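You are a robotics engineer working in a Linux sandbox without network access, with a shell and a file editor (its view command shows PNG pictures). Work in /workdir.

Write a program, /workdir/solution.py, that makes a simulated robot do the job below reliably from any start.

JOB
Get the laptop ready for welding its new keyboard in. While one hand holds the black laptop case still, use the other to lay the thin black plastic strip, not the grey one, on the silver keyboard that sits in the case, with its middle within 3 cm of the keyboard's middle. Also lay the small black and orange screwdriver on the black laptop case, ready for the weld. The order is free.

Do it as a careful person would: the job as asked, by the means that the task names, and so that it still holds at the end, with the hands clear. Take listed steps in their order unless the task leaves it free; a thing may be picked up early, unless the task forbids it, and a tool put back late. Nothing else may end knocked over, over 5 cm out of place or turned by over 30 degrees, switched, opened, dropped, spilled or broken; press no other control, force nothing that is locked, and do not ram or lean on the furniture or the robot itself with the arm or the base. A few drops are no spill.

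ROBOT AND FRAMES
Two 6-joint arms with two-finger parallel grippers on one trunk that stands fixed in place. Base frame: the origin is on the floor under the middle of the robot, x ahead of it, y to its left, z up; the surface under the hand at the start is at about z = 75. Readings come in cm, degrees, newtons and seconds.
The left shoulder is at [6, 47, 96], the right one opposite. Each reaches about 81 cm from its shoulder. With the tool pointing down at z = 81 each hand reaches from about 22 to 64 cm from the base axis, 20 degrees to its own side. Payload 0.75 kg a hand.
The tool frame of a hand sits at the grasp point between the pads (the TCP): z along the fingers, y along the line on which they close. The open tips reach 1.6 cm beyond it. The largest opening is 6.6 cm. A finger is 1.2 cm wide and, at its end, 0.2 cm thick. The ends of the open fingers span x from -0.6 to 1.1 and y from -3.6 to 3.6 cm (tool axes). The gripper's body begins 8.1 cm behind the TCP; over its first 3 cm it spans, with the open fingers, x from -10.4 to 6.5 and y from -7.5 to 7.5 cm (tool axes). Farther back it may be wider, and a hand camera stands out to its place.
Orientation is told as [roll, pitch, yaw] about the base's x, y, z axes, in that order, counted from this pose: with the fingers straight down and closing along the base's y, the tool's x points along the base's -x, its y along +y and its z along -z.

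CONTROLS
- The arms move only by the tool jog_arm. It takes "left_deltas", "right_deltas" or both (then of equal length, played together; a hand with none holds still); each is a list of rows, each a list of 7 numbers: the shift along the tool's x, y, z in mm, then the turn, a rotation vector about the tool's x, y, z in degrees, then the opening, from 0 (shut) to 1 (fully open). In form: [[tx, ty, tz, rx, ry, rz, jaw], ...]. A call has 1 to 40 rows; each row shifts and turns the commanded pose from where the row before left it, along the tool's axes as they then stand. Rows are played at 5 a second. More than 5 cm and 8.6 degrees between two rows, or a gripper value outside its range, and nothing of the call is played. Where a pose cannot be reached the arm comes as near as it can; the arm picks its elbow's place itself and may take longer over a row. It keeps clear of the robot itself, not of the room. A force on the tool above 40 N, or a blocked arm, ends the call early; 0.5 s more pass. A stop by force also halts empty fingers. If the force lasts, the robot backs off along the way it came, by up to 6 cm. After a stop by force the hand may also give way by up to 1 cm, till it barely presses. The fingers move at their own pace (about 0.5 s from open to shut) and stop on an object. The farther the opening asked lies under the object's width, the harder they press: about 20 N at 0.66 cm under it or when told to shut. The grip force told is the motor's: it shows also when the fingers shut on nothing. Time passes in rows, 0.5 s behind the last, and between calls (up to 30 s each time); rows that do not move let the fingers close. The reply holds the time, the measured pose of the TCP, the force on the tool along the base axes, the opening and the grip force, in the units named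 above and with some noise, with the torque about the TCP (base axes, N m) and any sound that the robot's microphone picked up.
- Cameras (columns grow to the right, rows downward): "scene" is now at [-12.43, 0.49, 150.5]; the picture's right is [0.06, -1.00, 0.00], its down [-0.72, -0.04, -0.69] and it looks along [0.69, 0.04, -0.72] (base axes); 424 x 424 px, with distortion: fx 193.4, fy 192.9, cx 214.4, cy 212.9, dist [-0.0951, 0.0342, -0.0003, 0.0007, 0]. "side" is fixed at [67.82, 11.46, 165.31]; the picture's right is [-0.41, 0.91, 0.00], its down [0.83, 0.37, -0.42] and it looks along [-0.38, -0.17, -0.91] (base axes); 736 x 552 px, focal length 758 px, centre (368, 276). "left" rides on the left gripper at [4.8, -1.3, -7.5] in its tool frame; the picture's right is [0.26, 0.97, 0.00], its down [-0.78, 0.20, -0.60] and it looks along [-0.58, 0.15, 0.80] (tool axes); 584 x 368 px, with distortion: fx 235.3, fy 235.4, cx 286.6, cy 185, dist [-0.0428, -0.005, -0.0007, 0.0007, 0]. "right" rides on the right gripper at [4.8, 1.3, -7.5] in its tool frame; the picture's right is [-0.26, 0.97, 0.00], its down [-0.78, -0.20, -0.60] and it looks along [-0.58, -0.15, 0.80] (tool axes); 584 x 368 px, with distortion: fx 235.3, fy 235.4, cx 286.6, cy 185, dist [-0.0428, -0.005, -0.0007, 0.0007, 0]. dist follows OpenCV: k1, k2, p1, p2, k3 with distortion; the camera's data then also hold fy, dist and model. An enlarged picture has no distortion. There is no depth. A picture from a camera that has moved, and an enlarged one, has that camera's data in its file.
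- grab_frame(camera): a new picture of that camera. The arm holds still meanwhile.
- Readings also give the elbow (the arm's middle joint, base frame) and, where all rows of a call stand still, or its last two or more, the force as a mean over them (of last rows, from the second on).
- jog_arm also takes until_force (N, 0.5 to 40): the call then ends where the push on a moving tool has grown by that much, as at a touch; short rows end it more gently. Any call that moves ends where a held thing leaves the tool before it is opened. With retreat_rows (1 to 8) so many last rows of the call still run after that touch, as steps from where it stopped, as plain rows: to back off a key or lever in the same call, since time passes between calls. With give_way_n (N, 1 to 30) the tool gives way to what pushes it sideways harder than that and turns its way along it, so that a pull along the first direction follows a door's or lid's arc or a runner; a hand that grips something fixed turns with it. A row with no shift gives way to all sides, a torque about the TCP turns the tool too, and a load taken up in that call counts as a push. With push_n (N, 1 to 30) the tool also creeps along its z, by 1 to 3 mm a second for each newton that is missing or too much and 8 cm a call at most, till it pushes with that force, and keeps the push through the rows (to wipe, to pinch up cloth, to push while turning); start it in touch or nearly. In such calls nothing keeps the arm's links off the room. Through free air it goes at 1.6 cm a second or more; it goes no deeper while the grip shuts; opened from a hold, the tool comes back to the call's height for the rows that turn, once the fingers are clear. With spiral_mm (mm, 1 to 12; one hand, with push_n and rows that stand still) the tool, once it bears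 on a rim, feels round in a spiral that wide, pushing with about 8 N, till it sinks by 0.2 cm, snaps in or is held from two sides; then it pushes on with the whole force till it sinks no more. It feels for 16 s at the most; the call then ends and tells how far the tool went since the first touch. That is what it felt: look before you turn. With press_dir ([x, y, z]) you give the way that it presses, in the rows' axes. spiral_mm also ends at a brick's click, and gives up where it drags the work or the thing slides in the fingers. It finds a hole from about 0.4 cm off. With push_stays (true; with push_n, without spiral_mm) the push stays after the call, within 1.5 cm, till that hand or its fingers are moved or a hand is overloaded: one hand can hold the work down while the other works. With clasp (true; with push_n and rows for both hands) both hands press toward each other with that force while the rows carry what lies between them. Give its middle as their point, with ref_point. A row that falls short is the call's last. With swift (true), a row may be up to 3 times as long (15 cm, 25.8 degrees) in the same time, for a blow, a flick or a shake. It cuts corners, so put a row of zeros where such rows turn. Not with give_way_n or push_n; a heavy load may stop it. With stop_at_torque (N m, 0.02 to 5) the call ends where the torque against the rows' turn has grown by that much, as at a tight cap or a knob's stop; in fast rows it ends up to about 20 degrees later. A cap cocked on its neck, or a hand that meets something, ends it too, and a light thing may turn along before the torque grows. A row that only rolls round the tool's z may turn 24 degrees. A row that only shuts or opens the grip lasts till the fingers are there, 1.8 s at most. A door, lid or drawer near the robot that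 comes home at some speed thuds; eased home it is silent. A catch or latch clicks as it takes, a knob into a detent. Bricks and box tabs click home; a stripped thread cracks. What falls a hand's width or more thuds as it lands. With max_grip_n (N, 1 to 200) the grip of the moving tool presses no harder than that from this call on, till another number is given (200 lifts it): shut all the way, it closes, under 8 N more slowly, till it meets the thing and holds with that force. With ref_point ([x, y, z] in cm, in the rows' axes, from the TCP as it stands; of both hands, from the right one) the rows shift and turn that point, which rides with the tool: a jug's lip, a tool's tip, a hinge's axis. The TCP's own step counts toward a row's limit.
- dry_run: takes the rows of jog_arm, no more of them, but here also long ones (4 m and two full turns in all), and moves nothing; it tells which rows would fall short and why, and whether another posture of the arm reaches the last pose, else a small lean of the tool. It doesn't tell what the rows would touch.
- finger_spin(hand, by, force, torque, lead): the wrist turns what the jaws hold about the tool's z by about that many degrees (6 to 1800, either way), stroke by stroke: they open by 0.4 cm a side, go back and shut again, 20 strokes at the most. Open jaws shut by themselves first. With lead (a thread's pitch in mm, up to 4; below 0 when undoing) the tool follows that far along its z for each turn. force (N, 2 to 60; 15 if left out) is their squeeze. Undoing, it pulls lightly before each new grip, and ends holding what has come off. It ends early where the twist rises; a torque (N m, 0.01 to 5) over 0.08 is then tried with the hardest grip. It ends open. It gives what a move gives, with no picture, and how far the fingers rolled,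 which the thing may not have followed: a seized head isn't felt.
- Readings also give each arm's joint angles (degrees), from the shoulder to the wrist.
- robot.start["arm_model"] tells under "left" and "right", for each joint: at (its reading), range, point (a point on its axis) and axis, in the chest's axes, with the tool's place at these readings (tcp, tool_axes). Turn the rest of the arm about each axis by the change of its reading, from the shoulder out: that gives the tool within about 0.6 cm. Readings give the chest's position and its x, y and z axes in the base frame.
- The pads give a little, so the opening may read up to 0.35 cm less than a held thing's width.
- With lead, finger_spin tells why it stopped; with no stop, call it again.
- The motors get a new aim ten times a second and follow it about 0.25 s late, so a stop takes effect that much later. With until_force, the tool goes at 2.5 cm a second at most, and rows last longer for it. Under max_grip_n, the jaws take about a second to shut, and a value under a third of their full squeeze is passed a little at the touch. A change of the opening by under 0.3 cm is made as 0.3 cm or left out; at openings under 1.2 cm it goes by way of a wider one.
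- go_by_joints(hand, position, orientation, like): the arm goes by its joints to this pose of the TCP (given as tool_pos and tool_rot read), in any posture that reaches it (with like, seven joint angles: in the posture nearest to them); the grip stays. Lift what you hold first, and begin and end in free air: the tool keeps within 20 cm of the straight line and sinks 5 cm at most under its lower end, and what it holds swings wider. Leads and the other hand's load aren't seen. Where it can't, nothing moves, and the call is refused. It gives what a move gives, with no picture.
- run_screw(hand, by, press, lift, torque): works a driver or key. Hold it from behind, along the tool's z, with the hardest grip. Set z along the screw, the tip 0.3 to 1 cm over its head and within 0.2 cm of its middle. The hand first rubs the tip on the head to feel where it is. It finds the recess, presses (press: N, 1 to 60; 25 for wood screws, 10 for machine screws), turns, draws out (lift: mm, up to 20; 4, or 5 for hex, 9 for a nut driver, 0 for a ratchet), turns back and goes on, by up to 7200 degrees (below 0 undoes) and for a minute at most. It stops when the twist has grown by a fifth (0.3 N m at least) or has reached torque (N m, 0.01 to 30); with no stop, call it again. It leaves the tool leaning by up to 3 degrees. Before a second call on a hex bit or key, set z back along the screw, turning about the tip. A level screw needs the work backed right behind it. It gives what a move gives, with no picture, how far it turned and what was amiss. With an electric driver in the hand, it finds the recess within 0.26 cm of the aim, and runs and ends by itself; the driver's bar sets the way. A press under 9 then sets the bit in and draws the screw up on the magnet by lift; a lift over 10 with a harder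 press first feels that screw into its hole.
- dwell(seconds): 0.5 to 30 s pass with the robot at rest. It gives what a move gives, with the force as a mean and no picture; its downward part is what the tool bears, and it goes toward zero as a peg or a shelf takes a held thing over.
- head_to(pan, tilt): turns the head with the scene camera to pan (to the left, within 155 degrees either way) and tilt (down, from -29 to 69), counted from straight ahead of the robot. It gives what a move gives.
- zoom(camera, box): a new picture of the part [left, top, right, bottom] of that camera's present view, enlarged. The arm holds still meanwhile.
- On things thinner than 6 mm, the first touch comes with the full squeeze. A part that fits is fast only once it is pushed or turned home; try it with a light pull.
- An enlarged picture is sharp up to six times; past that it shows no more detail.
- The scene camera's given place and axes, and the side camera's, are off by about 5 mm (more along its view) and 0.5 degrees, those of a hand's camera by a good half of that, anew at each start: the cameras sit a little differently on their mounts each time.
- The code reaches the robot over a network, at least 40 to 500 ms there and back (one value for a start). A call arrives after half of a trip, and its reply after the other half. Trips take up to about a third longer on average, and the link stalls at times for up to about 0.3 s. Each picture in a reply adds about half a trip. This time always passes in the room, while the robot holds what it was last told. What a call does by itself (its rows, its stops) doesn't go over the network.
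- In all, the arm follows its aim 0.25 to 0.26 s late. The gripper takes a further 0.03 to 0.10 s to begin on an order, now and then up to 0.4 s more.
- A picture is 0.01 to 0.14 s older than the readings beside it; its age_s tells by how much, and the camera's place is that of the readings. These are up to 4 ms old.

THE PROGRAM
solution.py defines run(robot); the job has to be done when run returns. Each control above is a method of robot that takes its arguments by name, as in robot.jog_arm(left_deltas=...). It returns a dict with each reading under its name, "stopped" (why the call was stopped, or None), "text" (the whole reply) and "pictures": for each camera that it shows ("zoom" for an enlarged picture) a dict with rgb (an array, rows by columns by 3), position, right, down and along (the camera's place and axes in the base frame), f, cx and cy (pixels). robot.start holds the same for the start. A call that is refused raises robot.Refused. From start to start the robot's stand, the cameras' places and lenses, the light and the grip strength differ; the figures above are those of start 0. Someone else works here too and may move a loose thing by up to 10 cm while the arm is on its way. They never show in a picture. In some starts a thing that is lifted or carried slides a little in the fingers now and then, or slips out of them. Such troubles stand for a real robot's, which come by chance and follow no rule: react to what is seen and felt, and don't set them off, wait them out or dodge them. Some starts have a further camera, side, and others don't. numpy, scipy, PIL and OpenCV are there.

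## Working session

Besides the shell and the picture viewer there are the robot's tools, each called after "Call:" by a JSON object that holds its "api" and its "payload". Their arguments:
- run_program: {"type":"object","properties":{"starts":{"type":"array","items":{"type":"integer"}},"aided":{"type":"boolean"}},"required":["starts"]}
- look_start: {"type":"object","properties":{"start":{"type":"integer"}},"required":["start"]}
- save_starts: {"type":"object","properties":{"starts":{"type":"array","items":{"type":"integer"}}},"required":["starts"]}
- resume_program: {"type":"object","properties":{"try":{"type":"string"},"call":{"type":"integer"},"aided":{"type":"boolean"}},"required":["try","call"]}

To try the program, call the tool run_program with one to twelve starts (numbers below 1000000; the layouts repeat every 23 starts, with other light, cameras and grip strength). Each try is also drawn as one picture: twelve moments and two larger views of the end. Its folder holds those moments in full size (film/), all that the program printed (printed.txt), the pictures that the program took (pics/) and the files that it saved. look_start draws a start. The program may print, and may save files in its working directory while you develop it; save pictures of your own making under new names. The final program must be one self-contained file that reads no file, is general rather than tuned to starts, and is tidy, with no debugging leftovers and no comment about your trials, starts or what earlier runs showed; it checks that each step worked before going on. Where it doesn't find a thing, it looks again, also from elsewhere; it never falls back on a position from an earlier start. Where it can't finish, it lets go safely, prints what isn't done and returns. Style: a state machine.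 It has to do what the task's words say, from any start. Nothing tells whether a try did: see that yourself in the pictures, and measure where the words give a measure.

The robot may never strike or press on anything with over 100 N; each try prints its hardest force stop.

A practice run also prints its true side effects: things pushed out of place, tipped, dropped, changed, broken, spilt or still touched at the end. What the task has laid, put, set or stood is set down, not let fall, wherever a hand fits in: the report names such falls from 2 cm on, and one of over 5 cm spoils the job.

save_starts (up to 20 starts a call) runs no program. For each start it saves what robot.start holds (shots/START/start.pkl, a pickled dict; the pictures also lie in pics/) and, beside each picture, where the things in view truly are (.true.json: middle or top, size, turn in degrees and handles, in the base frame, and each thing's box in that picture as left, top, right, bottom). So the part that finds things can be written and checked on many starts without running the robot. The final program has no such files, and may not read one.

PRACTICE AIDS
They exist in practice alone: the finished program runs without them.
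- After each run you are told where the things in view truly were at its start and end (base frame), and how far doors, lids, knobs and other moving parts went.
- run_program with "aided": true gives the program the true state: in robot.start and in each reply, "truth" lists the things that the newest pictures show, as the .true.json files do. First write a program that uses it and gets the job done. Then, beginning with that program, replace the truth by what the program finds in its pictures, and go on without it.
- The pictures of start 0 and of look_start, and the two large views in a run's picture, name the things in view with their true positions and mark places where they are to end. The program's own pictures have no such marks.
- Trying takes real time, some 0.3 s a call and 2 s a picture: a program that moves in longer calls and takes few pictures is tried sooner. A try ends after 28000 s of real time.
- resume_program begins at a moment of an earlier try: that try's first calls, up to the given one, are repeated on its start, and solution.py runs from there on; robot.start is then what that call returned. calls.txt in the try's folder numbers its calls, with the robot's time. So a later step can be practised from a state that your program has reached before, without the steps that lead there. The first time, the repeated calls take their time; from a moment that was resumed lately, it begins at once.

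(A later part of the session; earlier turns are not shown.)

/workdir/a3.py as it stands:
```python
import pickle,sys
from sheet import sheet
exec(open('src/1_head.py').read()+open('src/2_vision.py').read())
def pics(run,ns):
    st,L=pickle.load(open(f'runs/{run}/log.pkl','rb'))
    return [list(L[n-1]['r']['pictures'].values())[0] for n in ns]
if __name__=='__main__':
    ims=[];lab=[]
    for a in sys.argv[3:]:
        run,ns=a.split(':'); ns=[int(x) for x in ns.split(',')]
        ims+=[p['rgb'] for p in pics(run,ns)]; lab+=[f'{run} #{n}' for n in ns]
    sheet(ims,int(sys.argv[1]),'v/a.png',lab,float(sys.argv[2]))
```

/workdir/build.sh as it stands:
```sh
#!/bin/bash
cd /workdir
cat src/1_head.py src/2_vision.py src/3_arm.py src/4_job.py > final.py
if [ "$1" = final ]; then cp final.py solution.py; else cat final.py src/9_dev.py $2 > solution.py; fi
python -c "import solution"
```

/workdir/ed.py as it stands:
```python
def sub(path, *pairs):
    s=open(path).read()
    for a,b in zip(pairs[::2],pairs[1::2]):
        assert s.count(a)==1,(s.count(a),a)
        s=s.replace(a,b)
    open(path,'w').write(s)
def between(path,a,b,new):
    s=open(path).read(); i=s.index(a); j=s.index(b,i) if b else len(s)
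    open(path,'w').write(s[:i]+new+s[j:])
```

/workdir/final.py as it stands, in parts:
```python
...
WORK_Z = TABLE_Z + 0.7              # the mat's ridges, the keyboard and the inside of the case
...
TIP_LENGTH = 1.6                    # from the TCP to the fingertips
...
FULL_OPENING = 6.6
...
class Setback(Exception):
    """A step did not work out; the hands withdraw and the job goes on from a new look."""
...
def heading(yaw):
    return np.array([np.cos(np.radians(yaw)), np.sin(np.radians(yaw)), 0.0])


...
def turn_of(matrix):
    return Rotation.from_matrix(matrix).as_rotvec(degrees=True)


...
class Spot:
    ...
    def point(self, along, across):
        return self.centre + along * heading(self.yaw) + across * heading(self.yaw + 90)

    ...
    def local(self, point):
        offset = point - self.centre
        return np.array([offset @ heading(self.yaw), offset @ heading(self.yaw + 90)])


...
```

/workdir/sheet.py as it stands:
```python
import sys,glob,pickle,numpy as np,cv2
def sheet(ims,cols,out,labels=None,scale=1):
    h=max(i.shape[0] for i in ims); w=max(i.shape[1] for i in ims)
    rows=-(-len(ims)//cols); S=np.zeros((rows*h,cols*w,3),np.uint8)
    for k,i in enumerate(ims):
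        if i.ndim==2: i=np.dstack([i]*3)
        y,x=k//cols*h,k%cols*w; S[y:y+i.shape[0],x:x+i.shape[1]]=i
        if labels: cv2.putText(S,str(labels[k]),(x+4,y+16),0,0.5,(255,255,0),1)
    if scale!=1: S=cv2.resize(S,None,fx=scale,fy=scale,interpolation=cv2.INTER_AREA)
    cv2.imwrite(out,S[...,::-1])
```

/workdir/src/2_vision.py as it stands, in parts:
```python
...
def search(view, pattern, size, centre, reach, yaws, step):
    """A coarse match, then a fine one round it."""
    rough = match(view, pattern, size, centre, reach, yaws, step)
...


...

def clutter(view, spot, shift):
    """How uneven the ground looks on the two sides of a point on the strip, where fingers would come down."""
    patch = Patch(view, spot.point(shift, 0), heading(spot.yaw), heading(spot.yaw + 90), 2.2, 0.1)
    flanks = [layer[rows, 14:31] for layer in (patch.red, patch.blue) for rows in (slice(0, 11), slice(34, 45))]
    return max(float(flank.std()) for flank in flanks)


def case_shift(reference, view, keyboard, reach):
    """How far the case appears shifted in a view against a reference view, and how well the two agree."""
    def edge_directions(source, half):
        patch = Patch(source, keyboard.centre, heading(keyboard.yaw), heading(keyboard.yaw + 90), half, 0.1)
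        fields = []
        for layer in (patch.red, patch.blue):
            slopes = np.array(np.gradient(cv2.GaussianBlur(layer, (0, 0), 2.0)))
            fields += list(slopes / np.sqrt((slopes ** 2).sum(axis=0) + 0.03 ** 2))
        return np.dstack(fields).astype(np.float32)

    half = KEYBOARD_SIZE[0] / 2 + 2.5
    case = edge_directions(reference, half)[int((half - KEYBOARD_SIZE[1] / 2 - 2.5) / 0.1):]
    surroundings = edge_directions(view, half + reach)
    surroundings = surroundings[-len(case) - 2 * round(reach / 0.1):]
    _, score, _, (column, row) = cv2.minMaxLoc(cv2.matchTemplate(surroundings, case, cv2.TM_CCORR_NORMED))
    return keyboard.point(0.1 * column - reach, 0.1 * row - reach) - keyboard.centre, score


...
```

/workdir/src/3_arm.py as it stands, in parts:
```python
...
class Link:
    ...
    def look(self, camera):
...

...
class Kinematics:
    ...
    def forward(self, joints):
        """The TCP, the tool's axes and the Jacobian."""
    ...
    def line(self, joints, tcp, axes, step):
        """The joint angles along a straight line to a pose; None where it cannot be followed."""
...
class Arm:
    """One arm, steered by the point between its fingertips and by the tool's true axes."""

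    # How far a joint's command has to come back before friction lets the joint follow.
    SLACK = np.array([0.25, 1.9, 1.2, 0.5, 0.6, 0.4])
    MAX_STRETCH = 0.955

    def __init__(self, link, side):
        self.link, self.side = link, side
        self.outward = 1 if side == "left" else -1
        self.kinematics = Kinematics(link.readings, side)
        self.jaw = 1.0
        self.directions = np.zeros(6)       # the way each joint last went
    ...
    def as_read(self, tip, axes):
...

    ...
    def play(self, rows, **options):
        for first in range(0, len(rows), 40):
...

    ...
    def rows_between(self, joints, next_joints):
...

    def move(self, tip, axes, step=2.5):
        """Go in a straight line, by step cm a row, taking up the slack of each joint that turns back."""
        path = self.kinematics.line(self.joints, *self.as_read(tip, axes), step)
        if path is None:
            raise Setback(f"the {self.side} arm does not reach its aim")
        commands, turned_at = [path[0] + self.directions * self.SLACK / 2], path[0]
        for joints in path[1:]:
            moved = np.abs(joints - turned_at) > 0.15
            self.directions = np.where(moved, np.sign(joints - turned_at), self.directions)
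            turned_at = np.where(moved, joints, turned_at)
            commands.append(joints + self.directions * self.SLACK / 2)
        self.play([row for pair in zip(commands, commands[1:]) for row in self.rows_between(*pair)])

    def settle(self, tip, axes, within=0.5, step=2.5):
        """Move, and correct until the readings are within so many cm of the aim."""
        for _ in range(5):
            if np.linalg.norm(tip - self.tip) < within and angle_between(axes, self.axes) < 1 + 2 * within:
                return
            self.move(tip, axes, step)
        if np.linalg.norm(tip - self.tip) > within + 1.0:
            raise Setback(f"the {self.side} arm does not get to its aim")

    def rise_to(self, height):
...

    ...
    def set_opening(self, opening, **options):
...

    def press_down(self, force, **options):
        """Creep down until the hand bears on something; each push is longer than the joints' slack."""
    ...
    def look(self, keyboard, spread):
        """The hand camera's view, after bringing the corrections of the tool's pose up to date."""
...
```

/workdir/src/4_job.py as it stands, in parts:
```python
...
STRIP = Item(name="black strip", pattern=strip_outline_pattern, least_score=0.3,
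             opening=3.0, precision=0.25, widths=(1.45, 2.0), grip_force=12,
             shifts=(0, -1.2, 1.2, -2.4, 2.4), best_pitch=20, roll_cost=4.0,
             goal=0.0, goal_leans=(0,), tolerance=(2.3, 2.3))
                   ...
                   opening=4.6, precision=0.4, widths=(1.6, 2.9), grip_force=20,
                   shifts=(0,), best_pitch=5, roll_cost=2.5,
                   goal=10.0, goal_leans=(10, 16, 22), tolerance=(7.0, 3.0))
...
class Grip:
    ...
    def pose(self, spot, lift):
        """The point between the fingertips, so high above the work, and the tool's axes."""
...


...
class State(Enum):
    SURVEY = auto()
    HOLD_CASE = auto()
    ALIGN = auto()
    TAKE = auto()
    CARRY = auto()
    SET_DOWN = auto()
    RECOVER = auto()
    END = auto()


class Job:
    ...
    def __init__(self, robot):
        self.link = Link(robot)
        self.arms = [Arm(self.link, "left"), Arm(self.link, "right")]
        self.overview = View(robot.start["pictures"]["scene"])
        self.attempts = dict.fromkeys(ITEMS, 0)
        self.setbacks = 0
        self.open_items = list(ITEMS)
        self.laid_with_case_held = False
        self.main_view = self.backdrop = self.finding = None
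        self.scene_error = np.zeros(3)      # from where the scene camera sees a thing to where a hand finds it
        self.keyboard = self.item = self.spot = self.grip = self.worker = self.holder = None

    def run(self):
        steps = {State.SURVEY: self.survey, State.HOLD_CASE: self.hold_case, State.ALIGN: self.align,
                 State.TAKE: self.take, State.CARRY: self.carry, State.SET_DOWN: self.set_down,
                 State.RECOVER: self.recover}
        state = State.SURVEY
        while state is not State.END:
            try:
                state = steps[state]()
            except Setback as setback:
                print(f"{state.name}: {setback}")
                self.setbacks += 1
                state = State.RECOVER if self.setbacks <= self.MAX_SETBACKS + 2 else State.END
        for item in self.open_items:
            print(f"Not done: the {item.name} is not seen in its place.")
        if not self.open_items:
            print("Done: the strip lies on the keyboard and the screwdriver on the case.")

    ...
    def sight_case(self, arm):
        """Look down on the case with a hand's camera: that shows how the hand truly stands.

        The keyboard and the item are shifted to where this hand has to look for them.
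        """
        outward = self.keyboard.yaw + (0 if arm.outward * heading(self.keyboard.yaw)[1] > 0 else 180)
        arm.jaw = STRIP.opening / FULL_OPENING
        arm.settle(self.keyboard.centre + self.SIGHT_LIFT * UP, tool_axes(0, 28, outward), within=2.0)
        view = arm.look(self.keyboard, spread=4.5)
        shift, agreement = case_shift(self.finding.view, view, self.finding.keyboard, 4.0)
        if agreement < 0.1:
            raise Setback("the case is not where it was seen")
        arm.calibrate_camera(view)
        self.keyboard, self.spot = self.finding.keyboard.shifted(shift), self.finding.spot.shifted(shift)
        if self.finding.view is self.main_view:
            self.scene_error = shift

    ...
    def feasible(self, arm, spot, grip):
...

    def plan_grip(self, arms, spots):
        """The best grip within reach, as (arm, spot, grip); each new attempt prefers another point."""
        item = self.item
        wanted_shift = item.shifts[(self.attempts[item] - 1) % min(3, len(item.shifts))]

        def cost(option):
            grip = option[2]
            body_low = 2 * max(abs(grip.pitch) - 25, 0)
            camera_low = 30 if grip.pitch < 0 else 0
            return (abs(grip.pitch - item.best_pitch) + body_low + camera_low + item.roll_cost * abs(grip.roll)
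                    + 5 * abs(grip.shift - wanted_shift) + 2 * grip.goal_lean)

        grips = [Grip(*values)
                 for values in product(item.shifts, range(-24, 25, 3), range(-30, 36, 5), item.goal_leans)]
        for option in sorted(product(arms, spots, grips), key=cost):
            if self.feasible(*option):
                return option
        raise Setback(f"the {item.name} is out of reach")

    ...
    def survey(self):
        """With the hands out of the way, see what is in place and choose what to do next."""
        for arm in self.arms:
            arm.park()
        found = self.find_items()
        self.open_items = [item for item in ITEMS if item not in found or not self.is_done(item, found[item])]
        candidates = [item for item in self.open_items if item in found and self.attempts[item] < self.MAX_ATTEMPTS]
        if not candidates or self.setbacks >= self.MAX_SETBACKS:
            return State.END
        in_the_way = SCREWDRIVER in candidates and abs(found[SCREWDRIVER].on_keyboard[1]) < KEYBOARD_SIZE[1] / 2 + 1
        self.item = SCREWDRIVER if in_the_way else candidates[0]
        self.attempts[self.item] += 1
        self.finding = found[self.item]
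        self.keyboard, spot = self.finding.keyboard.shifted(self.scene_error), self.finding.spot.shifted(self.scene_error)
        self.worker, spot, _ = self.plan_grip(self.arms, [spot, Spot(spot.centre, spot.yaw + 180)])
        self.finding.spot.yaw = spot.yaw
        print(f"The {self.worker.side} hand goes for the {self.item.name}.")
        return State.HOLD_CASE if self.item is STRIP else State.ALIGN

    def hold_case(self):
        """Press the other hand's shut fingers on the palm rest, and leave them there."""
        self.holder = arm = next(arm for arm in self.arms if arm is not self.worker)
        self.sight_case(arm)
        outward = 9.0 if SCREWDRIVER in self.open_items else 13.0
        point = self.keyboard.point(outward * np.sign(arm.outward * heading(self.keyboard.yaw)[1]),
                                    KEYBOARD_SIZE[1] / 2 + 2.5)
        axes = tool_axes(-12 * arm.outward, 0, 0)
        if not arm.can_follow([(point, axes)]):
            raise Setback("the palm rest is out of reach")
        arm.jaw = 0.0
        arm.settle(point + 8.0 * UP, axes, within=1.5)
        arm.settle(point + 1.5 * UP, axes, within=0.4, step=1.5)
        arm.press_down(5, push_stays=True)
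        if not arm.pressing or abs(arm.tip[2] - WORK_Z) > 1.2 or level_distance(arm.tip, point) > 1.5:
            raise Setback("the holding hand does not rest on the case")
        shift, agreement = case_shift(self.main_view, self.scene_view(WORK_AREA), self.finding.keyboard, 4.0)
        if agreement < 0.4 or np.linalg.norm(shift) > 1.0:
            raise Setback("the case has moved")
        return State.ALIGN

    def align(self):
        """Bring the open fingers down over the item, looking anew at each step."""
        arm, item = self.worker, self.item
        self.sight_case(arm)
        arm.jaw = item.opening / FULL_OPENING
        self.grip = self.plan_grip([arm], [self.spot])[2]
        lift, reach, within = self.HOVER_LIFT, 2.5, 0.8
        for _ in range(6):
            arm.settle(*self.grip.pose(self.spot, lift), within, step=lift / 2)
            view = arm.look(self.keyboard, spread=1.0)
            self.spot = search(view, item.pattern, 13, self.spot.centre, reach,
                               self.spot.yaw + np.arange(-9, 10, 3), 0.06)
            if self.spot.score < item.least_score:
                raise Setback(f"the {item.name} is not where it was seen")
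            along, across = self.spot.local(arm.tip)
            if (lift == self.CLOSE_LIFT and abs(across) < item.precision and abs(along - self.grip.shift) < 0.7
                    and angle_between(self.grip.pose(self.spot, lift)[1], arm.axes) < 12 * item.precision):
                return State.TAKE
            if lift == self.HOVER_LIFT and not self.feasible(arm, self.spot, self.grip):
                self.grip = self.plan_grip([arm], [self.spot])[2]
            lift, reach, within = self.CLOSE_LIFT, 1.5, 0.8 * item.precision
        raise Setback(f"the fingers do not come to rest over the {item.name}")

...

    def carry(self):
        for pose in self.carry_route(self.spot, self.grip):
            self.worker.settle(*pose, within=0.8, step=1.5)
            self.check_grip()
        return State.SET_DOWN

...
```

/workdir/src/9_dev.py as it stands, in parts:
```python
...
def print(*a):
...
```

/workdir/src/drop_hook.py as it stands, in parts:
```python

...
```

View /workdir/v/a.png

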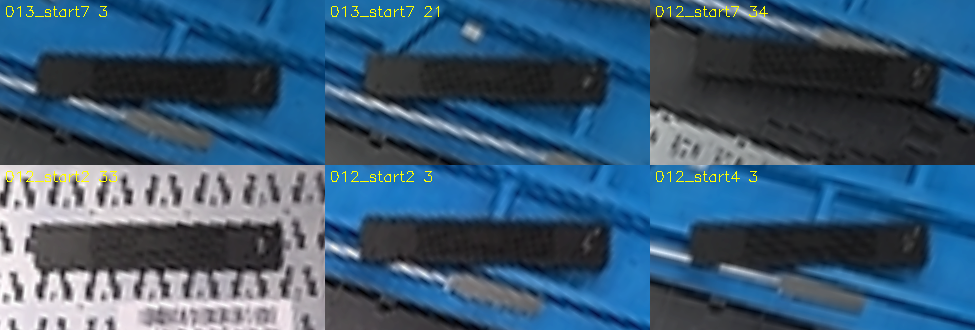

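```bash
cd /workdir && python - <<'E'
from ed import *
between('src/2_vision.py','def clutter(','def case_shift(','')
sub('src/3_arm.py','SLACK = np.array([0.25, 1.9, 1.2, 0.5, 0.6, 0.4])','SLACK = np.array([0.25, 2.3, 1.2, 0.5, 0.6, 0.4])')
between('src/3_arm.py','    def move(self','    def settle(','''    def follow(self, path):
        """Play a path of joint angles, taking up the slack of each joint that turns back."""
        commands, turned_at = [path[0] + self.directions * self.SLACK / 2], path[0]
        for joints in path[1:]:
            moved = np.abs(joints - turned_at) > 0.15
            self.directions = np.where(moved, np.sign(joints - turned_at), self.directions)
            turned_at = np.where(moved, joints, turned_at)
            commands.append(joints + self.directions * self.SLACK / 2)
        self.play([row for pair in zip(commands, commands[1:]) for row in self.rows_between(*pair)])

    def move(self, tip, axes, step=2.5):
        """Go in a straight line, by step cm a row."""
        path = self.kinematics.line(self.joints, *self.as_read(tip, axes), step)
        if path is None:
            raise Setback(f"the {self.side} arm does not reach its aim")
        self.follow(path)

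    def nudge(self, shift, axes):
        """Shift the fingertips a little and turn them about the vertical, by the smooth-running wrist alone."""
        wrist = self.kinematics.forward(self.joints)[2][:, 3:]
        tip_motion = wrist[:3] + np.cross(np.radians(wrist[3:].T), TIP_LENGTH * self.axes[:, 2]).T
        change = np.linalg.lstsq(np.vstack([tip_motion[:2], wrist[5]]),
                                 np.r_[shift[:2], turn_of(axes @ self.axes.T)[2]], rcond=1e-3)[0]
        self.follow([self.joints, self.joints + np.r_[0, 0, 0, np.clip(change, -6, 6)]])

''')
sub('src/4_job.py',
'shifts=(0, -1.2, 1.2, -2.4, 2.4)','shifts=(0, 2.4, -2.4, 1.2, -1.2)',
'opening=3.0, precision=0.25','opening=3.0, precision=0.18',
'shifts=(0,), best_pitch=5','shifts=(0, 1.0, -1.0), best_pitch=5',
'''    ALIGN = auto()
''','''    APPROACH = auto()
    ALIGN = auto()
''',
'''        steps = {State.SURVEY: self.survey, State.HOLD_CASE: self.hold_case, State.ALIGN: self.align,
                 State.TAKE: self.take, State.CARRY: self.carry, State.SET_DOWN: self.set_down,
                 State.RECOVER: self.recover}''','''        steps = {State.SURVEY: self.survey, State.HOLD_CASE: self.hold_case, State.APPROACH: self.approach,
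                 State.ALIGN: self.align, State.TAKE: self.take, State.CARRY: self.carry,
                 State.SET_DOWN: self.set_down, State.RECOVER: self.recover}''',
'''        self.setbacks = 0
''','''        self.setbacks = self.missed_grips = 0
''',
'''        """The best grip within reach, as (arm, spot, grip); each new attempt prefers another point."""
        item = self.item
        wanted_shift = item.shifts[(self.attempts[item] - 1) % min(3, len(item.shifts))]
''','''        """The best grip within reach, as (arm, spot, grip); after a missed grip another point is preferred."""
        item = self.item
        wanted_shift = item.shifts[self.missed_grips % len(item.shifts)]
''',
'+ 5 * abs(grip.shift - wanted_shift)','+ 12 * abs(grip.shift - wanted_shift)',
'return State.HOLD_CASE if self.item is STRIP else State.ALIGN','return State.HOLD_CASE if self.item is STRIP else State.APPROACH',
'''            raise Setback("the case has moved")
        return State.ALIGN''','''            raise Setback("the case has moved")
        return State.APPROACH''',
'''        arm.jaw = STRIP.opening / FULL_OPENING
        arm.settle(self.keyboard.centre + self.SIGHT_LIFT''','''        arm.jaw = STRIP.opening / FULL_OPENING
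        arm.settle(self.keyboard.centre + self.SIGHT_LIFT''')
between('src/4_job.py','    def align(self):','    def carry(self):','''    def approach(self):
        self.sight_case(self.worker)
        self.worker.jaw = self.item.opening / FULL_OPENING
        return State.ALIGN

    def find_below_hand(self, reach):
        view = self.worker.look(self.keyboard, spread=1.0)
        yaws = self.spot.yaw + np.arange(-9, 10, 3)
        self.spot = search(view, self.item.pattern, 13, self.spot.centre, reach, yaws, 0.06)
        if self.spot.score < self.item.least_score:
            raise Setback(f"the {self.item.name} is not where it was seen")

    def align(self):
        """Bring the open fingers down over the item, looking anew at each step."""
        arm, item = self.worker, self.item
        self.grip = self.plan_grip([arm], [self.spot])[2]
        arm.settle(*self.grip.pose(self.spot, self.HOVER_LIFT), within=0.8)
        self.find_below_hand(reach=2.5)
        if not self.feasible(arm, self.spot, self.grip):
            self.grip = self.plan_grip([arm], [self.spot])[2]
        arm.settle(*self.grip.pose(self.spot, self.CLOSE_LIFT), within=0.7, step=0.8)
        for _ in range(5):
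            self.find_below_hand(reach=1.5)
            tip, axes = self.grip.pose(self.spot, self.CLOSE_LIFT)
            along, across = self.spot.local(arm.tip) - self.spot.local(tip)
            if max(abs(along), abs(across)) > 1.0:
                arm.settle(tip, axes, within=0.7, step=0.8)
            elif abs(across) > item.precision or abs(turn_of(axes @ arm.axes.T)[2]) > 3:
                arm.nudge(-across * heading(self.spot.yaw + 90), axes)
            else:
                return State.TAKE
        raise Setback(f"the fingers do not come to rest over the {item.name}")

    def take(self):
        """Lower the fingertips to what the item lies on, grip it and lift it.

        The hand gives way as it shuts, so that a finger caught on a ridge of the mat does no harm.
        """
        arm = self.worker
        arm.press_down(2)
        arm.set_opening(0.0, max_grip_n=self.item.grip_force, give_way_n=1)
        if self.holds_item():
            arm.rise_to(WORK_Z + self.CARRY_LIFT)
            self.check_grip()
            self.missed_grips = 0
            return State.CARRY
        self.missed_grips += 1
        if self.missed_grips % len(self.item.shifts) == 0:
            self.check_grip()
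        print(f"The fingers missed the {self.item.name} and try another point.")
        arm.set_opening(self.item.opening)
        arm.rise_to(WORK_Z + self.HOVER_LIFT)
        return State.ALIGN

    def holds_item(self):
        least, most = self.item.widths
        return least < self.worker.opening < most

    def check_grip(self):
        if not self.holds_item():
            raise Setback(f"the fingers, {self.worker.opening:.2f} cm apart, do not hold the {self.item.name}")

''')
E
./build.sh dev src/drop_hook.py
cat > summ.py <<'E'
import sys,re,glob
for run in sys.argv[1:]:
  for f in sorted(glob.glob(f'runs/{run}*/out.txt')):
    print('==',f.split('/')[1]); out=[]
    for l in open(f):
        l=l.strip()
        if l.startswith('>>'):
            if 'goes for' in l: out.append('\n'+l.split()[2][0].upper()+':'+l.split()[-1][:5])
            else: out.append('['+l[3:70]+']')
        elif 'strip_outline' in l or 'dark_bar' in l or 'black_strip' in l:
            k={'s':'o','d':'d','b':'b'}[l[0]]; m=re.search(r'\[ *(\S+) +(\S+) .*yaw=(\S+) s=(\S+)',l)
            out.append(f'{k}{m[4][1:]}'+(f'({float(m[1]):.1f},{float(m[2]):.1f},{float(m[3])%180:.0f})' if k!='o' else ''))
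        elif 'handle_pat' in l: out.append('h'+l[-3:])
        elif 'case_shift' in l: out.append('c'+l[-3:])
        elif 'nudge' in l: out.append('N')
        elif l.startswith('plan'): m=re.search(r'shift=(\S+), roll=(\S+), pitch=(\S+), goal_lean=(\d+)',l); out.append(f'P({m[1]},{m[2]},{m[3]})') if not out or not out[-1].startswith('P') else 0
        elif 'set_opening<take' in l and 'max_grip' in l: out.append('W'+re.search(r' w=(\S+)',l)[1]+'@'+re.search(r'p=\[.*?, .*?, (.*?)\]',l)[1])
        elif 'Traceback' in l or 'Error' in l: out.append(l)
    print(' '.join(out))
E
python summ.py 013
```

```text
== 013_start7
h.34 b.80(45.4,11.9,71) P(0,0,20) 
L:strip c.17 c.68 c.36 P(0,0,20) o.29 [ALIGN: the black strip is not where it was seen] h.35 d.85(45.7,7.8,70) P(-1.2,0,20) 
L:strip c.17 c.68 c.23 P(-1.2,0,20) o.56 o.51 W2.15@76.65 [TAKE: the fingers, 2.15 cm apart, do not hold the black strip] h.35 d.81(45.7,7.8,70) P(1.2,0,20) 
L:strip c.17 c.69 c.23 P(1.2,0,20) o.60 o.44 W0.0@77.27 [TAKE: the fingers, 0.00 cm apart, do not hold the black strip] h.34 d.80(45.1,7.9,69) P(0,0,20) 
L:strip c.17 c.69 c.24 P(0,0,20) o.59 o.55 o.53 W1.68@76.64 h.35 d.82(33.5,9.0,90) P(0,0,25) 
R:screw c.21 P(0,3,20) h.20 h.14 W2.32@77.4 h.48 d.81(33.5,9.1,90) [Done: the strip lies on the keyboard and the screwdriver on the cas]
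```

Call:
{"api": "run_program", "payload": {"starts": [10,11,12,13], "aided": true}}

```text
start 10: the program ran to its end; ended at 215 s after 99 calls; force stops 0; side effects: none; picture: runs/014_start10/film.png
truly, at the start (base frame, cm): black plastic strip middle [47.2, 11.8, 75.7], turned -106.0 degrees; laptop top case middle [32.1, 9.0, 75.6], turned -90.0 degrees; new laptop keyboard middle [35.2, 9.3, 75.6], turned -90.0 degrees; small screwdriver middle [56.1, -4.5, 76.7], turned 84.0 degrees; first parts box lid middle [53.0, 26.1, 75.9], turned to -0.0 degrees (shut 0.0, open 186.0); steel bracket middle [43.5, 34.2, 75.1], turned -90.0 degrees; second parts box lid middle [53.0, 21.6, 75.9], turned to -0.0 degrees (shut 0.0, open 186.0); keyboard flat lead end middle [37.0, -3.6, 78.3], turned to -0.0 degrees (shut -25.0, open 150.0); keyboard flat lead middle [31.7, -5.4, 77.8], turned to -0.1 degrees (shut -25.0, open 150.0); green soldering iron middle [31.1, 35.0, 76.3], turned -72.0 degrees; silicone repair mat middle [40.7, 8.3, 75.4], turned -90.0 degrees; grey plastic strip middle [53.2, 10.8, 75.6], turned -97.0 degrees; pliers middle [29.9, -17.2, 75.8], turned -178.0 degrees; soldering iron stand middle [58.0, 36.1, 79.7], turned -117.0 degrees; third parts box lid middle [60.0, 17.5, 75.5], turned to 185.6 degrees (shut 0.0, open 186.0); steel pry tool middle [45.4, 5.6, 75.4], turned -92.0 degrees
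truly, at the end (base frame, cm): black plastic strip middle [34.9, 9.7, 75.9], turned -89.0 degrees; laptop top case middle [32.5, 9.4, 75.6], turned -90.0 degrees; new laptop keyboard middle [35.6, 9.7, 75.6], turned -90.0 degrees; small screwdriver middle [25.1, 14.8, 76.4], turned 86.0 degrees; green soldering iron middle [31.1, 35.0, 76.3], turned -72.0 degrees; tip thermometer middle [41.0, -43.0, 76.6], turned -90.0 degrees; steel bracket middle [43.5, 34.2, 75.1], turned -90.0 degrees; pliers middle [29.9, -17.2, 75.8], turned -178.0 degrees; old laptop keyboard middle [46.0, -28.1, 75.3], turned 2.0 degrees; big flat screwdriver middle [26.7, -56.4, 76.2], turned -90.0 degrees; small wooden brush middle [51.0, -28.0, 75.9], turned -165.0 degrees; first parts box lid middle [53.1, 26.2, 75.9], turned to -0.0 degrees (shut 0.0, open 186.0); keyboard flat lead middle [32.3, -5.0, 77.5], turned to -5.1 degrees (shut -25.0, open 150.0); sponge middle [55.0, -41.0, 76.6]; second parts box lid middle [53.1, 21.7, 75.9], turned to -0.0 degrees (shut 0.0, open 186.0); silicone repair mat middle [40.8, 8.3, 75.4], turned -90.0 degrees
truly, parts that move: first parts box lid turns from 0 (shut) to 186 (open) degrees: -0 at the start, -0 to -0 on the way, -0 at the end; second parts box lid turns from 0 (shut) to 186 (open) degrees: -0 at the start, -0 to -0 on the way, -0 at the end; keyboard flat lead end turns from -25 (shut) to 150 (open) degrees: -0 at the start, -1.3 to -0 on the way, -1.3 at the end; keyboard flat lead turns from -25 (shut) to 150 (open) degrees: -0.1 at the start, -5.1 to -0.1 on the way, -5.1 at the end; third parts box lid turns from 0 (shut) to 186 (open) degrees: 185.6 at the start, 185.6 to 185.8 on the way, 185.8 at the end; tweezers arm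 turns from 0 (shut) to 3 (open) degrees: -0 at the start, -0 to -0 on the way, -0 at the end; thermometer switch turns from -12 (shut) to 12 (open) degrees: -12 at the start, -12 to -12 on the way, -12 at the end
The left hand goes for the black strip.
CARRY: DEV drop at 0.30
The left hand goes for the black strip.
The right hand goes for the screwdriver.
CARRY: DEV drop at 0.60
The right hand goes for the screwdriver.
Done: the strip lies on the keyboard and the screwdriver on the case.

start 11: the program ran to its end; ended at 229 s after 103 calls; force stops 0; side effects: none; picture: runs/014_start11/film.png
truly, at the start (base frame, cm): black plastic strip middle [47.2, 6.8, 75.7], turned -106.0 degrees; laptop top case middle [32.1, 4.0, 75.6], turned -90.0 degrees; new laptop keyboard middle [35.2, 4.3, 75.6], turned -90.0 degrees; small screwdriver middle [56.1, -9.5, 76.7], turned 84.0 degrees; keyboard flat lead middle [31.7, -10.4, 77.8], turned to -0.1 degrees (shut -25.0, open 150.0); keyboard flat lead end middle [37.0, -8.6, 78.3], turned to -0.0 degrees (shut -25.0, open 150.0); pliers middle [29.9, -22.2, 75.8], turned -178.0 degrees; green soldering iron middle [31.1, 30.0, 76.3], turned -72.0 degrees; steel pry tool middle [45.4, 0.6, 75.4], turned -92.0 degrees; tweezers arm middle [52.0, -4.6, 76.1], turned to -0.0 degrees (shut 0.0, open 3.0); silicone repair mat middle [40.7, 3.3, 75.4], turned -90.0 degrees; steel tweezers middle [52.0, -5.1, 75.6], turned -94.0 degrees; old laptop keyboard middle [46.0, -33.1, 75.3], turned 2.0 degrees; steel bracket middle [43.5, 29.2, 75.1], turned -90.0 degrees; small wooden brush middle [51.0, -33.0, 75.9], turned -165.0 degrees; second parts box lid middle [53.0, 16.6, 75.9], turned to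 -0.0 degrees (shut 0.0, open 186.0)
truly, at the end (base frame, cm): black plastic strip middle [34.8, 4.1, 75.9], turned -98.0 degrees; laptop top case middle [32.0, 4.2, 75.6], turned -90.0 degrees; new laptop keyboard middle [35.2, 4.4, 75.6], turned -90.0 degrees; small screwdriver middle [25.2, 7.2, 76.5], turned 93.0 degrees; green soldering iron middle [31.1, 30.0, 76.3], turned -72.0 degrees; pliers middle [29.9, -22.2, 75.8], turned -178.0 degrees; steel bracket middle [43.5, 29.2, 75.1], turned -90.0 degrees; old laptop keyboard middle [46.0, -33.1, 75.3], turned 2.0 degrees; tip thermometer middle [41.0, -48.0, 76.6], turned -90.0 degrees; small wooden brush middle [51.0, -33.0, 75.9], turned -165.0 degrees; keyboard flat lead middle [31.9, -10.2, 77.5], turned to -6.0 degrees (shut -25.0, open 150.0); big flat screwdriver middle [26.7, -61.4, 76.2], turned -90.0 degrees; keyboard flat lead end middle [37.1, -8.4, 77.4], turned to -1.5 degrees (shut -25.0, open 150.0); first parts box lid middle [53.1, 21.1, 75.9], turned to -0.0 degrees (shut 0.0, open 186.0); sponge middle [55.0, -46.0, 76.6]; second parts box lid middle [53.1, 16.6, 75.9], turned to -0.0 degrees (shut 0.0, open 186.0)
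truly, parts that move: keyboard flat lead turns from -25 (shut) to 150 (open) degrees: -0.1 at the start, -6 to -0.1 on the way, -6 at the end; keyboard flat lead end turns from -25 (shut) to 150 (open) degrees: -0 at the start, -1.5 to -0 on the way, -1.5 at the end; tweezers arm turns from 0 (shut) to 3 (open) degrees: -0 at the start, -0 to -0 on the way, -0 at the end; second parts box lid turns from 0 (shut) to 186 (open) degrees: -0 at the start, -0 to -0 on the way, -0 at the end; first parts box lid turns from 0 (shut) to 186 (open) degrees: -0 at the start, -0 to -0 on the way, -0 at the end; thermometer switch turns from -12 (shut) to 12 (open) degrees: -12 at the start, -12 to -12 on the way, -12 at the end; third parts box lid turns from 0 (shut) to 186 (open) degrees: 185.8 at the start, 185.7 to 185.8 on the way, 185.8 at the end
The left hand goes for the black strip.
The fingers missed the black strip and try another point.
CARRY: DEV drop at 0.67
The left hand goes for the black strip.
The right hand goes for the screwdriver.
CARRY: DEV drop at 1.34
The left hand goes for the screwdriver.
Done: the strip lies on the keyboard and the screwdriver on the case.

start 12: the program ran to its end; ended at 619 s after 275 calls; force stops 7, the hardest at 40 N; side effects: none; picture: runs/014_start12/film.png
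truly, at the start (base frame, cm): black plastic strip middle [47.2, 11.8, 75.7], turned -106.0 degrees; laptop top case middle [32.1, 9.0, 75.6], turned -90.0 degrees; new laptop keyboard middle [35.2, 9.3, 75.6], turned -90.0 degrees; small screwdriver middle [56.1, -4.5, 76.7], turned 84.0 degrees; keyboard flat lead end middle [37.0, -3.6, 78.3], turned to -0.0 degrees (shut -25.0, open 150.0); keyboard flat lead middle [31.7, -5.4, 77.8], turned to -0.1 degrees (shut -25.0, open 150.0); pliers middle [29.9, -17.2, 75.8], turned -178.0 degrees; steel pry tool middle [45.4, 5.6, 75.4], turned -92.0 degrees; tweezers arm middle [52.0, 0.4, 76.1], turned to -0.0 degrees (shut 0.0, open 3.0); silicone repair mat middle [40.7, 8.3, 75.4], turned -90.0 degrees; steel tweezers middle [52.0, -0.1, 75.6], turned -94.0 degrees; green soldering iron middle [31.1, 35.0, 76.3], turned -72.0 degrees; steel bracket middle [43.5, 34.2, 75.1], turned -90.0 degrees; old laptop keyboard middle [46.0, -28.1, 75.3], turned 2.0 degrees; first parts box lid middle [53.0, 26.1, 75.9], turned to -0.0 degrees (shut 0.0, open 186.0); small wooden brush middle [51.0, -28.0, 75.9], turned -165.0 degrees
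truly, at the end (base frame, cm): black plastic strip middle [40.5, 9.2, 75.6], turned -102.0 degrees; laptop top case middle [30.5, 8.8, 75.6], turned -96.0 degrees; new laptop keyboard middle [33.6, 8.8, 75.6], turned -96.0 degrees; small screwdriver middle [52.9, -7.0, 76.7], turned 72.0 degrees; green soldering iron middle [31.1, 35.0, 76.3], turned -72.0 degrees; tip thermometer middle [41.0, -43.0, 76.6], turned -90.0 degrees; pliers middle [29.9, -17.3, 75.8], turned 179.0 degrees; steel bracket middle [43.5, 34.2, 75.1], turned -90.0 degrees; old laptop keyboard middle [46.0, -28.1, 75.3], turned 2.0 degrees; big flat screwdriver middle [26.7, -56.4, 76.2], turned -90.0 degrees; small wooden brush middle [51.0, -28.0, 75.9], turned -165.0 degrees; keyboard flat lead middle [29.0, -5.5, 77.3], turned to -10.3 degrees (shut -25.0, open 150.0); first parts box lid middle [52.8, 23.7, 75.9], turned to -0.0 degrees (shut 0.0, open 186.0); sponge middle [55.0, -41.0, 76.6]; second parts box lid middle [52.4, 19.2, 75.9], turned to -0.0 degrees (shut 0.0, open 186.0); keyboard flat lead end middle [34.4, -4.2, 76.8], turned to -2.6 degrees (shut -25.0, open 150.0)
truly, parts that move: keyboard flat lead end turns from -25 (shut) to 150 (open) degrees: -0 at the start, -2.6 to -0 on the way, -2.6 at the end; keyboard flat lead turns from -25 (shut) to 150 (open) degrees: -0.1 at the start, -10.3 to -0.1 on the way, -10.3 at the end; tweezers arm turns from 0 (shut) to 3 (open) degrees: -0 at the start, -0 to -0 on the way, -0 at the end; first parts box lid turns from 0 (shut) to 186 (open) degrees: -0 at the start, -0 to -0 on the way, -0 at the end; thermometer switch turns from -12 (shut) to 12 (open) degrees: -12 at the start, -12 to -12 on the way, -12 at the end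; second parts box lid turns from 0 (shut) to 186 (open) degrees: -0 at the start, -0 to -0 on the way, -0 at the end; third parts box lid turns from 0 (shut) to 186 (open) degrees: 185.8 at the start, 185.8 to 185.8 on the way, 185.8 at the end
The left hand goes for the black strip.
CARRY: DEV drop at 0.47
The left hand goes for the black strip.
The fingers missed the black strip and try another point.
The fingers missed the black strip and try another point.
ALIGN: the black strip is not where it was seen
The left hand goes for the black strip.
ALIGN: the black strip is not where it was seen
The left hand goes for the black strip.
ALIGN: the black strip is not where it was seen
The left hand goes for the black strip.
ALIGN: the black strip is not where it was seen
The left hand goes for the black strip.
ALIGN: the black strip is not where it was seen
The left hand goes for the black strip.
ALIGN: the black strip is not where it was seen
The right hand goes for the screwdriver.
TAKE: jog_arm was stopped: stopped in row 3 (right hand): the force on the tool passed its limit at 40 N (the readings are from after the stop); the commanded pose is now the measured one
The right hand goes for the screwdriver.
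TAKE: jog_arm was stopped: stopped in row 2 (right hand): the force on the tool passed its limit at 40 N (the readings are from after the stop); the commanded pose is now the measured one
The right hand goes for the screwdriver.
TAKE: jog_arm was stopped: stopped in row 2 (right hand): the force on the tool passed its limit at 40 N (the readings are from after the stop); the commanded pose is now the measured one
The right hand goes for the screwdriver.
TAKE: jog_arm was stopped: stopped in row 3 (right hand): the force on the tool passed its limit at 40 N (the readings are from after the stop); the commanded pose is now the measured one
The right hand goes for the screwdriver.
TAKE: jog_arm was stopped: stopped in row 1 (right hand): the force on the tool passed its limit at 40 N (the readings are from after the stop); the commanded pose is now the measured one
The right hand goes for the screwdriver.
TAKE: jog_arm was stopped: stopped in row 3 (right hand): the force on the tool passed its limit at 40 N (the readings are from after the stop); the commanded pose is now the measured one
The right hand goes for the screwdriver.
TAKE: jog_arm was stopped: stopped in row 2 (right hand): the force on the tool passed its limit at 40 N (the readings are from after the stop); the commanded pose is now the measured one
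Not done: the black strip is not seen in its place.
Not done: the screwdriver is not seen in its place.

start 13: the program ran to its end; ended at 234 s after 112 calls; force stops 0; side effects: none; picture: runs/014_start13/film.png
truly, at the start (base frame, cm): black plastic strip middle [47.2, 6.8, 75.7], turned -106.0 degrees; laptop top case middle [32.1, 4.0, 75.6], turned -90.0 degrees; new laptop keyboard middle [35.2, 4.3, 75.6], turned -90.0 degrees; small screwdriver middle [56.1, -9.5, 76.7], turned 84.0 degrees; keyboard flat lead end middle [37.0, -8.6, 78.3], turned to -0.0 degrees (shut -25.0, open 150.0); keyboard flat lead middle [31.7, -10.4, 77.8], turned to -0.1 degrees (shut -25.0, open 150.0); pliers middle [29.9, -22.2, 75.8], turned -178.0 degrees; green soldering iron middle [31.1, 30.0, 76.3], turned -72.0 degrees; silicone repair mat middle [40.7, 3.3, 75.4], turned -90.0 degrees; second parts box lid middle [53.0, 16.6, 75.9], turned to -0.0 degrees (shut 0.0, open 186.0); steel bracket middle [43.5, 29.2, 75.1], turned -90.0 degrees; first parts box lid middle [53.0, 21.1, 75.9], turned to -0.0 degrees (shut 0.0, open 186.0); steel pry tool middle [45.4, 0.6, 75.4], turned -92.0 degrees; old laptop keyboard middle [46.0, -33.1, 75.3], turned 2.0 degrees; grey plastic strip middle [53.2, 5.8, 75.6], turned -97.0 degrees; tweezers arm middle [52.0, -4.6, 76.1], turned to -0.0 degrees (shut 0.0, open 3.0)
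truly, at the end (base frame, cm): black plastic strip middle [34.8, 4.7, 75.9], turned -90.0 degrees; laptop top case middle [32.2, 4.2, 75.6], turned -91.0 degrees; new laptop keyboard middle [35.3, 4.5, 75.6], turned -91.0 degrees; small screwdriver middle [24.8, 9.3, 76.4], turned 94.0 degrees; green soldering iron middle [31.1, 30.0, 76.3], turned -72.0 degrees; pliers middle [29.9, -22.2, 75.8], turned -178.0 degrees; thermometer switch middle [36.2, -50.3, 78.1], turned to -12.0 degrees (shut -12.0, open 12.0); steel bracket middle [43.5, 29.2, 75.1], turned -90.0 degrees; old laptop keyboard middle [46.0, -33.1, 75.3], turned 2.0 degrees; tip thermometer middle [41.0, -48.0, 76.6], turned -90.0 degrees; keyboard flat lead middle [31.9, -10.2, 77.5], turned to -5.3 degrees (shut -25.0, open 150.0); small wooden brush middle [51.0, -33.0, 75.9], turned -165.0 degrees; big flat screwdriver middle [26.7, -61.4, 76.2], turned -90.0 degrees; keyboard flat lead end middle [37.1, -8.4, 77.5], turned to -1.3 degrees (shut -25.0, open 150.0); first parts box lid middle [53.1, 21.1, 75.9], turned to -0.0 degrees (shut 0.0, open 186.0); sponge middle [55.0, -46.0, 76.6]
truly, parts that move: keyboard flat lead end turns from -25 (shut) to 150 (open) degrees: -0 at the start, -1.3 to -0 on the way, -1.3 at the end; keyboard flat lead turns from -25 (shut) to 150 (open) degrees: -0.1 at the start, -5.3 to -0.1 on the way, -5.3 at the end; second parts box lid turns from 0 (shut) to 186 (open) degrees: -0 at the start, -0 to -0 on the way, -0 at the end; first parts box lid turns from 0 (shut) to 186 (open) degrees: -0 at the start, -0 to -0 on the way, -0 at the end; tweezers arm turns from 0 (shut) to 3 (open) degrees: -0 at the start, -0 to -0 on the way, -0 at the end; thermometer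 switch turns from -12 (shut) to 12 (open) degrees: -12 at the start, -12 to -12 on the way, -12 at the end; third parts box lid turns from 0 (shut) to 186 (open) degrees: 185.8 at the start, 185.8 to 185.8 on the way, 185.8 at the end
The left hand goes for the black strip.
CARRY: DEV drop at 0.32
The left hand goes for the black strip.
The right hand goes for the screwdriver.
CARRY: jog_arm was stopped: stopped in row 9 (right hand): the held thing left the tool; the commanded pose is now the measured one
The right hand goes for the screwdriver.
CARRY: jog_arm was stopped: stopped in row 6 (right hand): the held thing left the tool; the commanded pose is now the measured one
The right hand goes for the screwdriver.
Done: the strip lies on the keyboard and the screwdriver on the case.
```

```bash
cd /workdir && python summ.py 014 | cut -c1-330
```

```text
== 014_start10
h.36 b.80(47.3,10.2,71) P(0,0,20) 
L:strip c.35 c.67 c.26 P(0,0,20) o.61 o.57 N o.56 N o.57 W1.7@77.36 [CARRY: DEV drop at 0.30] h.37 d.57(43.6,9.7,75) P(0,0,20) 
L:strip c.38 c.66 c.28 P(0,0,20) o.55 o.42 W1.68@77.43 h.38 d.86(34.9,7.8,91) P(0,6,15) 
R:screw c.37 P(0,6,15) h.22 h.14 N h.11 W2.33@77.57 [CARRY: DEV drop at 0.60] h.35 d.86(34.9,7.8,91) P(0,0,15) 
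R:screw c.38 P(0,0,15) h.22 h.20 W2.18@76.9 h.52 d.87(35.2,8.0,90) [Done: the strip lies on the keyboard and the screwdriver on the cas]
== 014_start11
h.39 b.63(46.4,7.2,72) P(0,0,20) 
L:strip c.18 c.69 c.38 P(0,0,20) o.59 o.54 W0.0@77.78 [The fingers missed the black strip and try another point.] P(2.4,0,20) o.64 o.43 W1.69@77.55 [CARRY: DEV drop at 0.67] h.39 d.78(38.4,5.3,84) P(0,0,20) 
L:strip c.20 c.70 c.39 P(0,0,20) o.48 o.43 W1.69@77.72 h.39 d.56(34.5,4.0,89) P(0,0,15) 
R:screw c.20 P(0,0,10) h.25 h.16 W2.23@77.7 [CARRY: DEV drop at 1.34] h.58 d.58(33.9,4.1,82) P(0,0,5) 
L:screw c.43 P(0,0,5) h.41 h.35 W2.24@77.87 h.58 d.60(34.2,4.2,82) [Done: the strip lies on the keyboard and the screwdriver on the cas]
== 014_start12
h.41 b.80(47.5,12.1,69) P(0,0,20) 
L:strip c.36 c.63 c.30 P(0,0,20) o.64 o.60 N o.60 W1.68@77.14 [CARRY: DEV drop at 0.47] h.42 d.87(41.9,10.9,84) P(0,0,20) 
L:strip c.30 c.64 c.34 P(0,0,20) o.60 o.50 N o.54 W1.12@77.51 [The fingers missed the black strip and try another point.] P(2.4,0,20) o.64 o.41 N o.41 W0.0@77.42 [The fingers missed the black strip and try another point.] P(-2.4,0,20) o.17 [ALIGN: the black strip is not where it was seen] h.42 d.79(42.4,11.0,83) P(-2.4,0,20) 
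L:strip c.29 c.64 c.36 P(-2.4,0,20) o.17 [ALIGN: the black strip is not where it was seen] h.40 d.79(42.4,10.6,83) P(-2.4,0,20) 
L:strip c.29 c.65 c.33 P(-2.4,0,20) o.19 [ALIGN: the black strip is not where it was seen] h.42 d.78(42.4,11.0,83) P(-2.4,0,20) 
L:strip c.30 c.64 c.32 P(-2.4,0,20) o.17 [ALIGN: the black strip is not where it was seen] h.41 d.79(42.4,10.6,83) P(-2.4,0,20) 
L:strip c.30 c.64 c.35 P(-2.4,0,20) o.19 [ALIGN: the black strip is not where it was seen] h.43 d.77(42.4,10.7,83) P(-2.4,0,20) 
L:strip c.30 c.64 c.33 P(-2.4,0,20) o.18 [ALIGN: the black strip is not where it was seen] h.42 d.75(42.4,11.3,82) P(-1.0,6,20) 
R:screw c.30 P(-1.0,0,25) h.23 h.19 W2.36@76.75 [TAKE: jog_arm was stopped: stopped in row 3 (right hand): the force] h.45 d.77(42.1,10.7,82) P(-1.0,0,20) 
R:screw c.31 P(-1.0,0,20) h.23 h.17 W2.48@76.75 [TAKE: jog_arm was stopped: stopped in row 2 (right hand): the force] h.40 d.64(41.9,10.3,80) P(-1.0,3,15) 
R:screw c.32 P(-1.0,3,15) h.22 h.11 W2.44@76.87 [TAKE: jog_arm was stopped: stopped in row 2 (right hand): the force] h.44 d.45(41.8,9.9,74) P(0,0,10) 
R:screw c.30 P(-1.0,0,15) h.22 h.10 W2.52@76.82 [TAKE: jog_arm was stopped: stopped in row 3 (right hand): the force] h.46 d.49(41.3,9.7,71) P(-1.0,3,10) 
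R:screw c.31 P(-1.0,3,10) h.20 h.12 W2.52@76.88 [TAKE: jog_arm was stopped: stopped in row 1 (right hand): the force] h.44 d.50(41.1,9.7,70) P(-1.0,0,10) 
R:screw c.31 P(-1.0,3,10) h.19 h.12 W2.52@76.84 [TAKE: jog_arm was stopped: stopped in row 3 (right hand): the force] h.44 d.47(41.0,10.0,68) P(-1.0,3,10) 
R:screw c.30 P(-1.0,3,10) h.23 h.13 W2.5@76.87 [TAKE: jog_arm was stopped: stopped in row 2 (right hand): the force] h.44 d.52(40.2,8.8,79) [Not done: the black strip is not seen in its place.] [Not done: the screwdriver is not seen in its place.]
== 014_start13
h.40 b.79(48.0,7.4,73) P(0,0,20) 
L:strip c.35 c.66 c.41 P(0,0,20) o.64 o.61 W1.69@77.39 [CARRY: DEV drop at 0.32] h.41 d.65(43.8,6.2,81) P(0,0,20) 
L:strip c.24 c.66 c.40 P(0,0,20) o.56 o.40 N o.38 N o.40 W1.66@77.29 h.39 d.83(35.6,5.0,91) P(0,0,20) 
R:screw c.23 P(0,0,15) h.24 h.18 W2.29@77.46 [CARRY: jog_arm was stopped: stopped in row 9 (right hand): the held] h.49 d.84(35.5,5.0,91) P(0,0,5) 
R:screw c.23 P(0,0,5) h.21 h.10 W2.5@77.1 [CARRY: jog_arm was stopped: stopped in row 6 (right hand): the held] h.54 d.84(35.5,5.0,91) P(0,0,5) 
R:screw c.24 P(0,0,5) h.36 h.21 N h.21 W2.11@77.11 h.56 d.83(35.6,5.0,90) [Done: the strip lies on the keyboard and the screwdriver on the cas]
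```

```bash
cd /workdir && grep -n -e grab_frame -e '>>' -e ' zoom ' -e 'outline' -e handle_p runs/014_start12/out.txt | cut -d: -f2- | cut -c1-90 | awk '/grab_frame|zoom/{printf "%s ", $1; next} {print}' | sed -n '8,24p;46,54p'
```

```text
>> The left hand goes for the black strip.
#33 #38 #40 #42    strip_outline_pattern [41.68 10.45 75.7 ] yaw=84.0 s=0.60
#44    strip_outline_pattern [41.61 10.3  75.7 ] yaw=84.0 s=0.50
#46    strip_outline_pattern [41.64 10.33 75.7 ] yaw=84.0 s=0.54
>> The fingers missed the black strip and try another point.
#53    strip_outline_pattern [41.89 10.42 75.7 ] yaw=84.8 s=0.64
#55    strip_outline_pattern [41.77 10.04 75.7 ] yaw=84.8 s=0.41
#57    strip_outline_pattern [41.72  9.84 75.7 ] yaw=84.8 s=0.41
>> The fingers missed the black strip and try another point.
#65    strip_outline_pattern [42.04  9.73 75.7 ] yaw=83.2 s=0.17
>> ALIGN: the black strip is not where it was seen
#70    handle_pattern [55.88 -8.22 77.  ] yaw=88.0 s=0.42
>> The left hand goes for the black strip.
#72 #77 #79 #81    strip_outline_pattern [42.07  9.74 75.7 ] yaw=82.2 s=0.17
>> ALIGN: the black strip is not where it was seen
#86    handle_pattern [55.89 -8.15 77.  ] yaw=87.0 s=0.40
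>> The left hand goes for the black strip.
#168 #170    handle_pattern [54.69 -8.75 77.  ] yaw=258.2 s=0.23
#172    handle_pattern [54.71 -8.53 77.  ] yaw=257.5 s=0.17
>> TAKE: jog_arm was stopped: stopped in row 2 (right hand): the force on the tool passed 
#184    handle_pattern [54.57 -8.76 77.  ] yaw=82.0 s=0.40
>> The right hand goes for the screwdriver.
#186 #189    handle_pattern [54.28 -8.95 77.  ] yaw=257.5 s=0.22
#191    handle_pattern [54.09 -8.97 77.  ] yaw=254.5 s=0.11
>> TAKE: jog_arm was stopped: stopped in row 2 (right hand): the force on the tool passed 
#202    handle_pattern [53.73 -9.27 77.  ] yaw=79.0 s=0.44
```

```bash
cd /workdir && grep -e 'grab_frame' runs/014_start12/out.txt | awk '{printf "%s ",$1}'; echo; grep -B3 -m1 'W\|TAKE: jog' runs/014_start12/out.txt | cut -c1-170; python a3.py 2 0.9 014_start12:46,57,65,153
```

```text
#5 #12 #14 #16 #18 #33 #40 #42 #44 #46 #53 #55 #57 #65 #72 #79 #81 #88 #95 #97 #104 #111 #113 #120 #127 #129 #136 #143 #145 #152 #154 #156 #168 #170 #172 #186 #189 #191 #204 #206 #208 #222 #224 #226 #241 #243 #245 #259 #261 #263 
#158 t=335.8 press_down<take<<module> r n=18 p=[55.72, -8.41, 76.89] r=[0.2, 24.9, -99.3] F=[-7.7, -4.7, 8.0] w=4.6 {'push_n': 2} 
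#159 t=338.1 set_opening<take<<module> r n=3 p=[55.37, -8.09, 76.75] r=[0.0, 24.9, -98.9] F=[1.5, 2.1, 7.2] w=2.36 {'max_grip_n': 20, 'give_way_n': 1} 
#160 t=339.5 follow<move<_m r n=3 p=[54.67, -8.62, 76.78] r=[-1.9, 23.0, -99.0] F=[-2.4, -2.1, 0.9] w=2.32  stopped in row 3 (right hand): the force on the tool passed it
>> TAKE: jog_arm was stopped: stopped in row 3 (right hand): the force on the tool passed its limit at 40 N (the readings are from after the stop); the commanded pose is Traceback (most recent call last):
  File "/workdir/a3.py", line 11, in <module>
    ims+=[p['rgb'] for p in pics(run,ns)]; lab+=[f'{run} #{n}' for n in ns]
                            ~~~~^^^^^^^^
  File "/workdir/a3.py", line 6, in pics
    return [list(L[n-1]['r']['pictures'].values())[0] for n in ns]
            ~~~~~~~~~~~~~~~~~~~~~~~~~~~~~~~~~~~~~~^^^
IndexError: list index out of range
```

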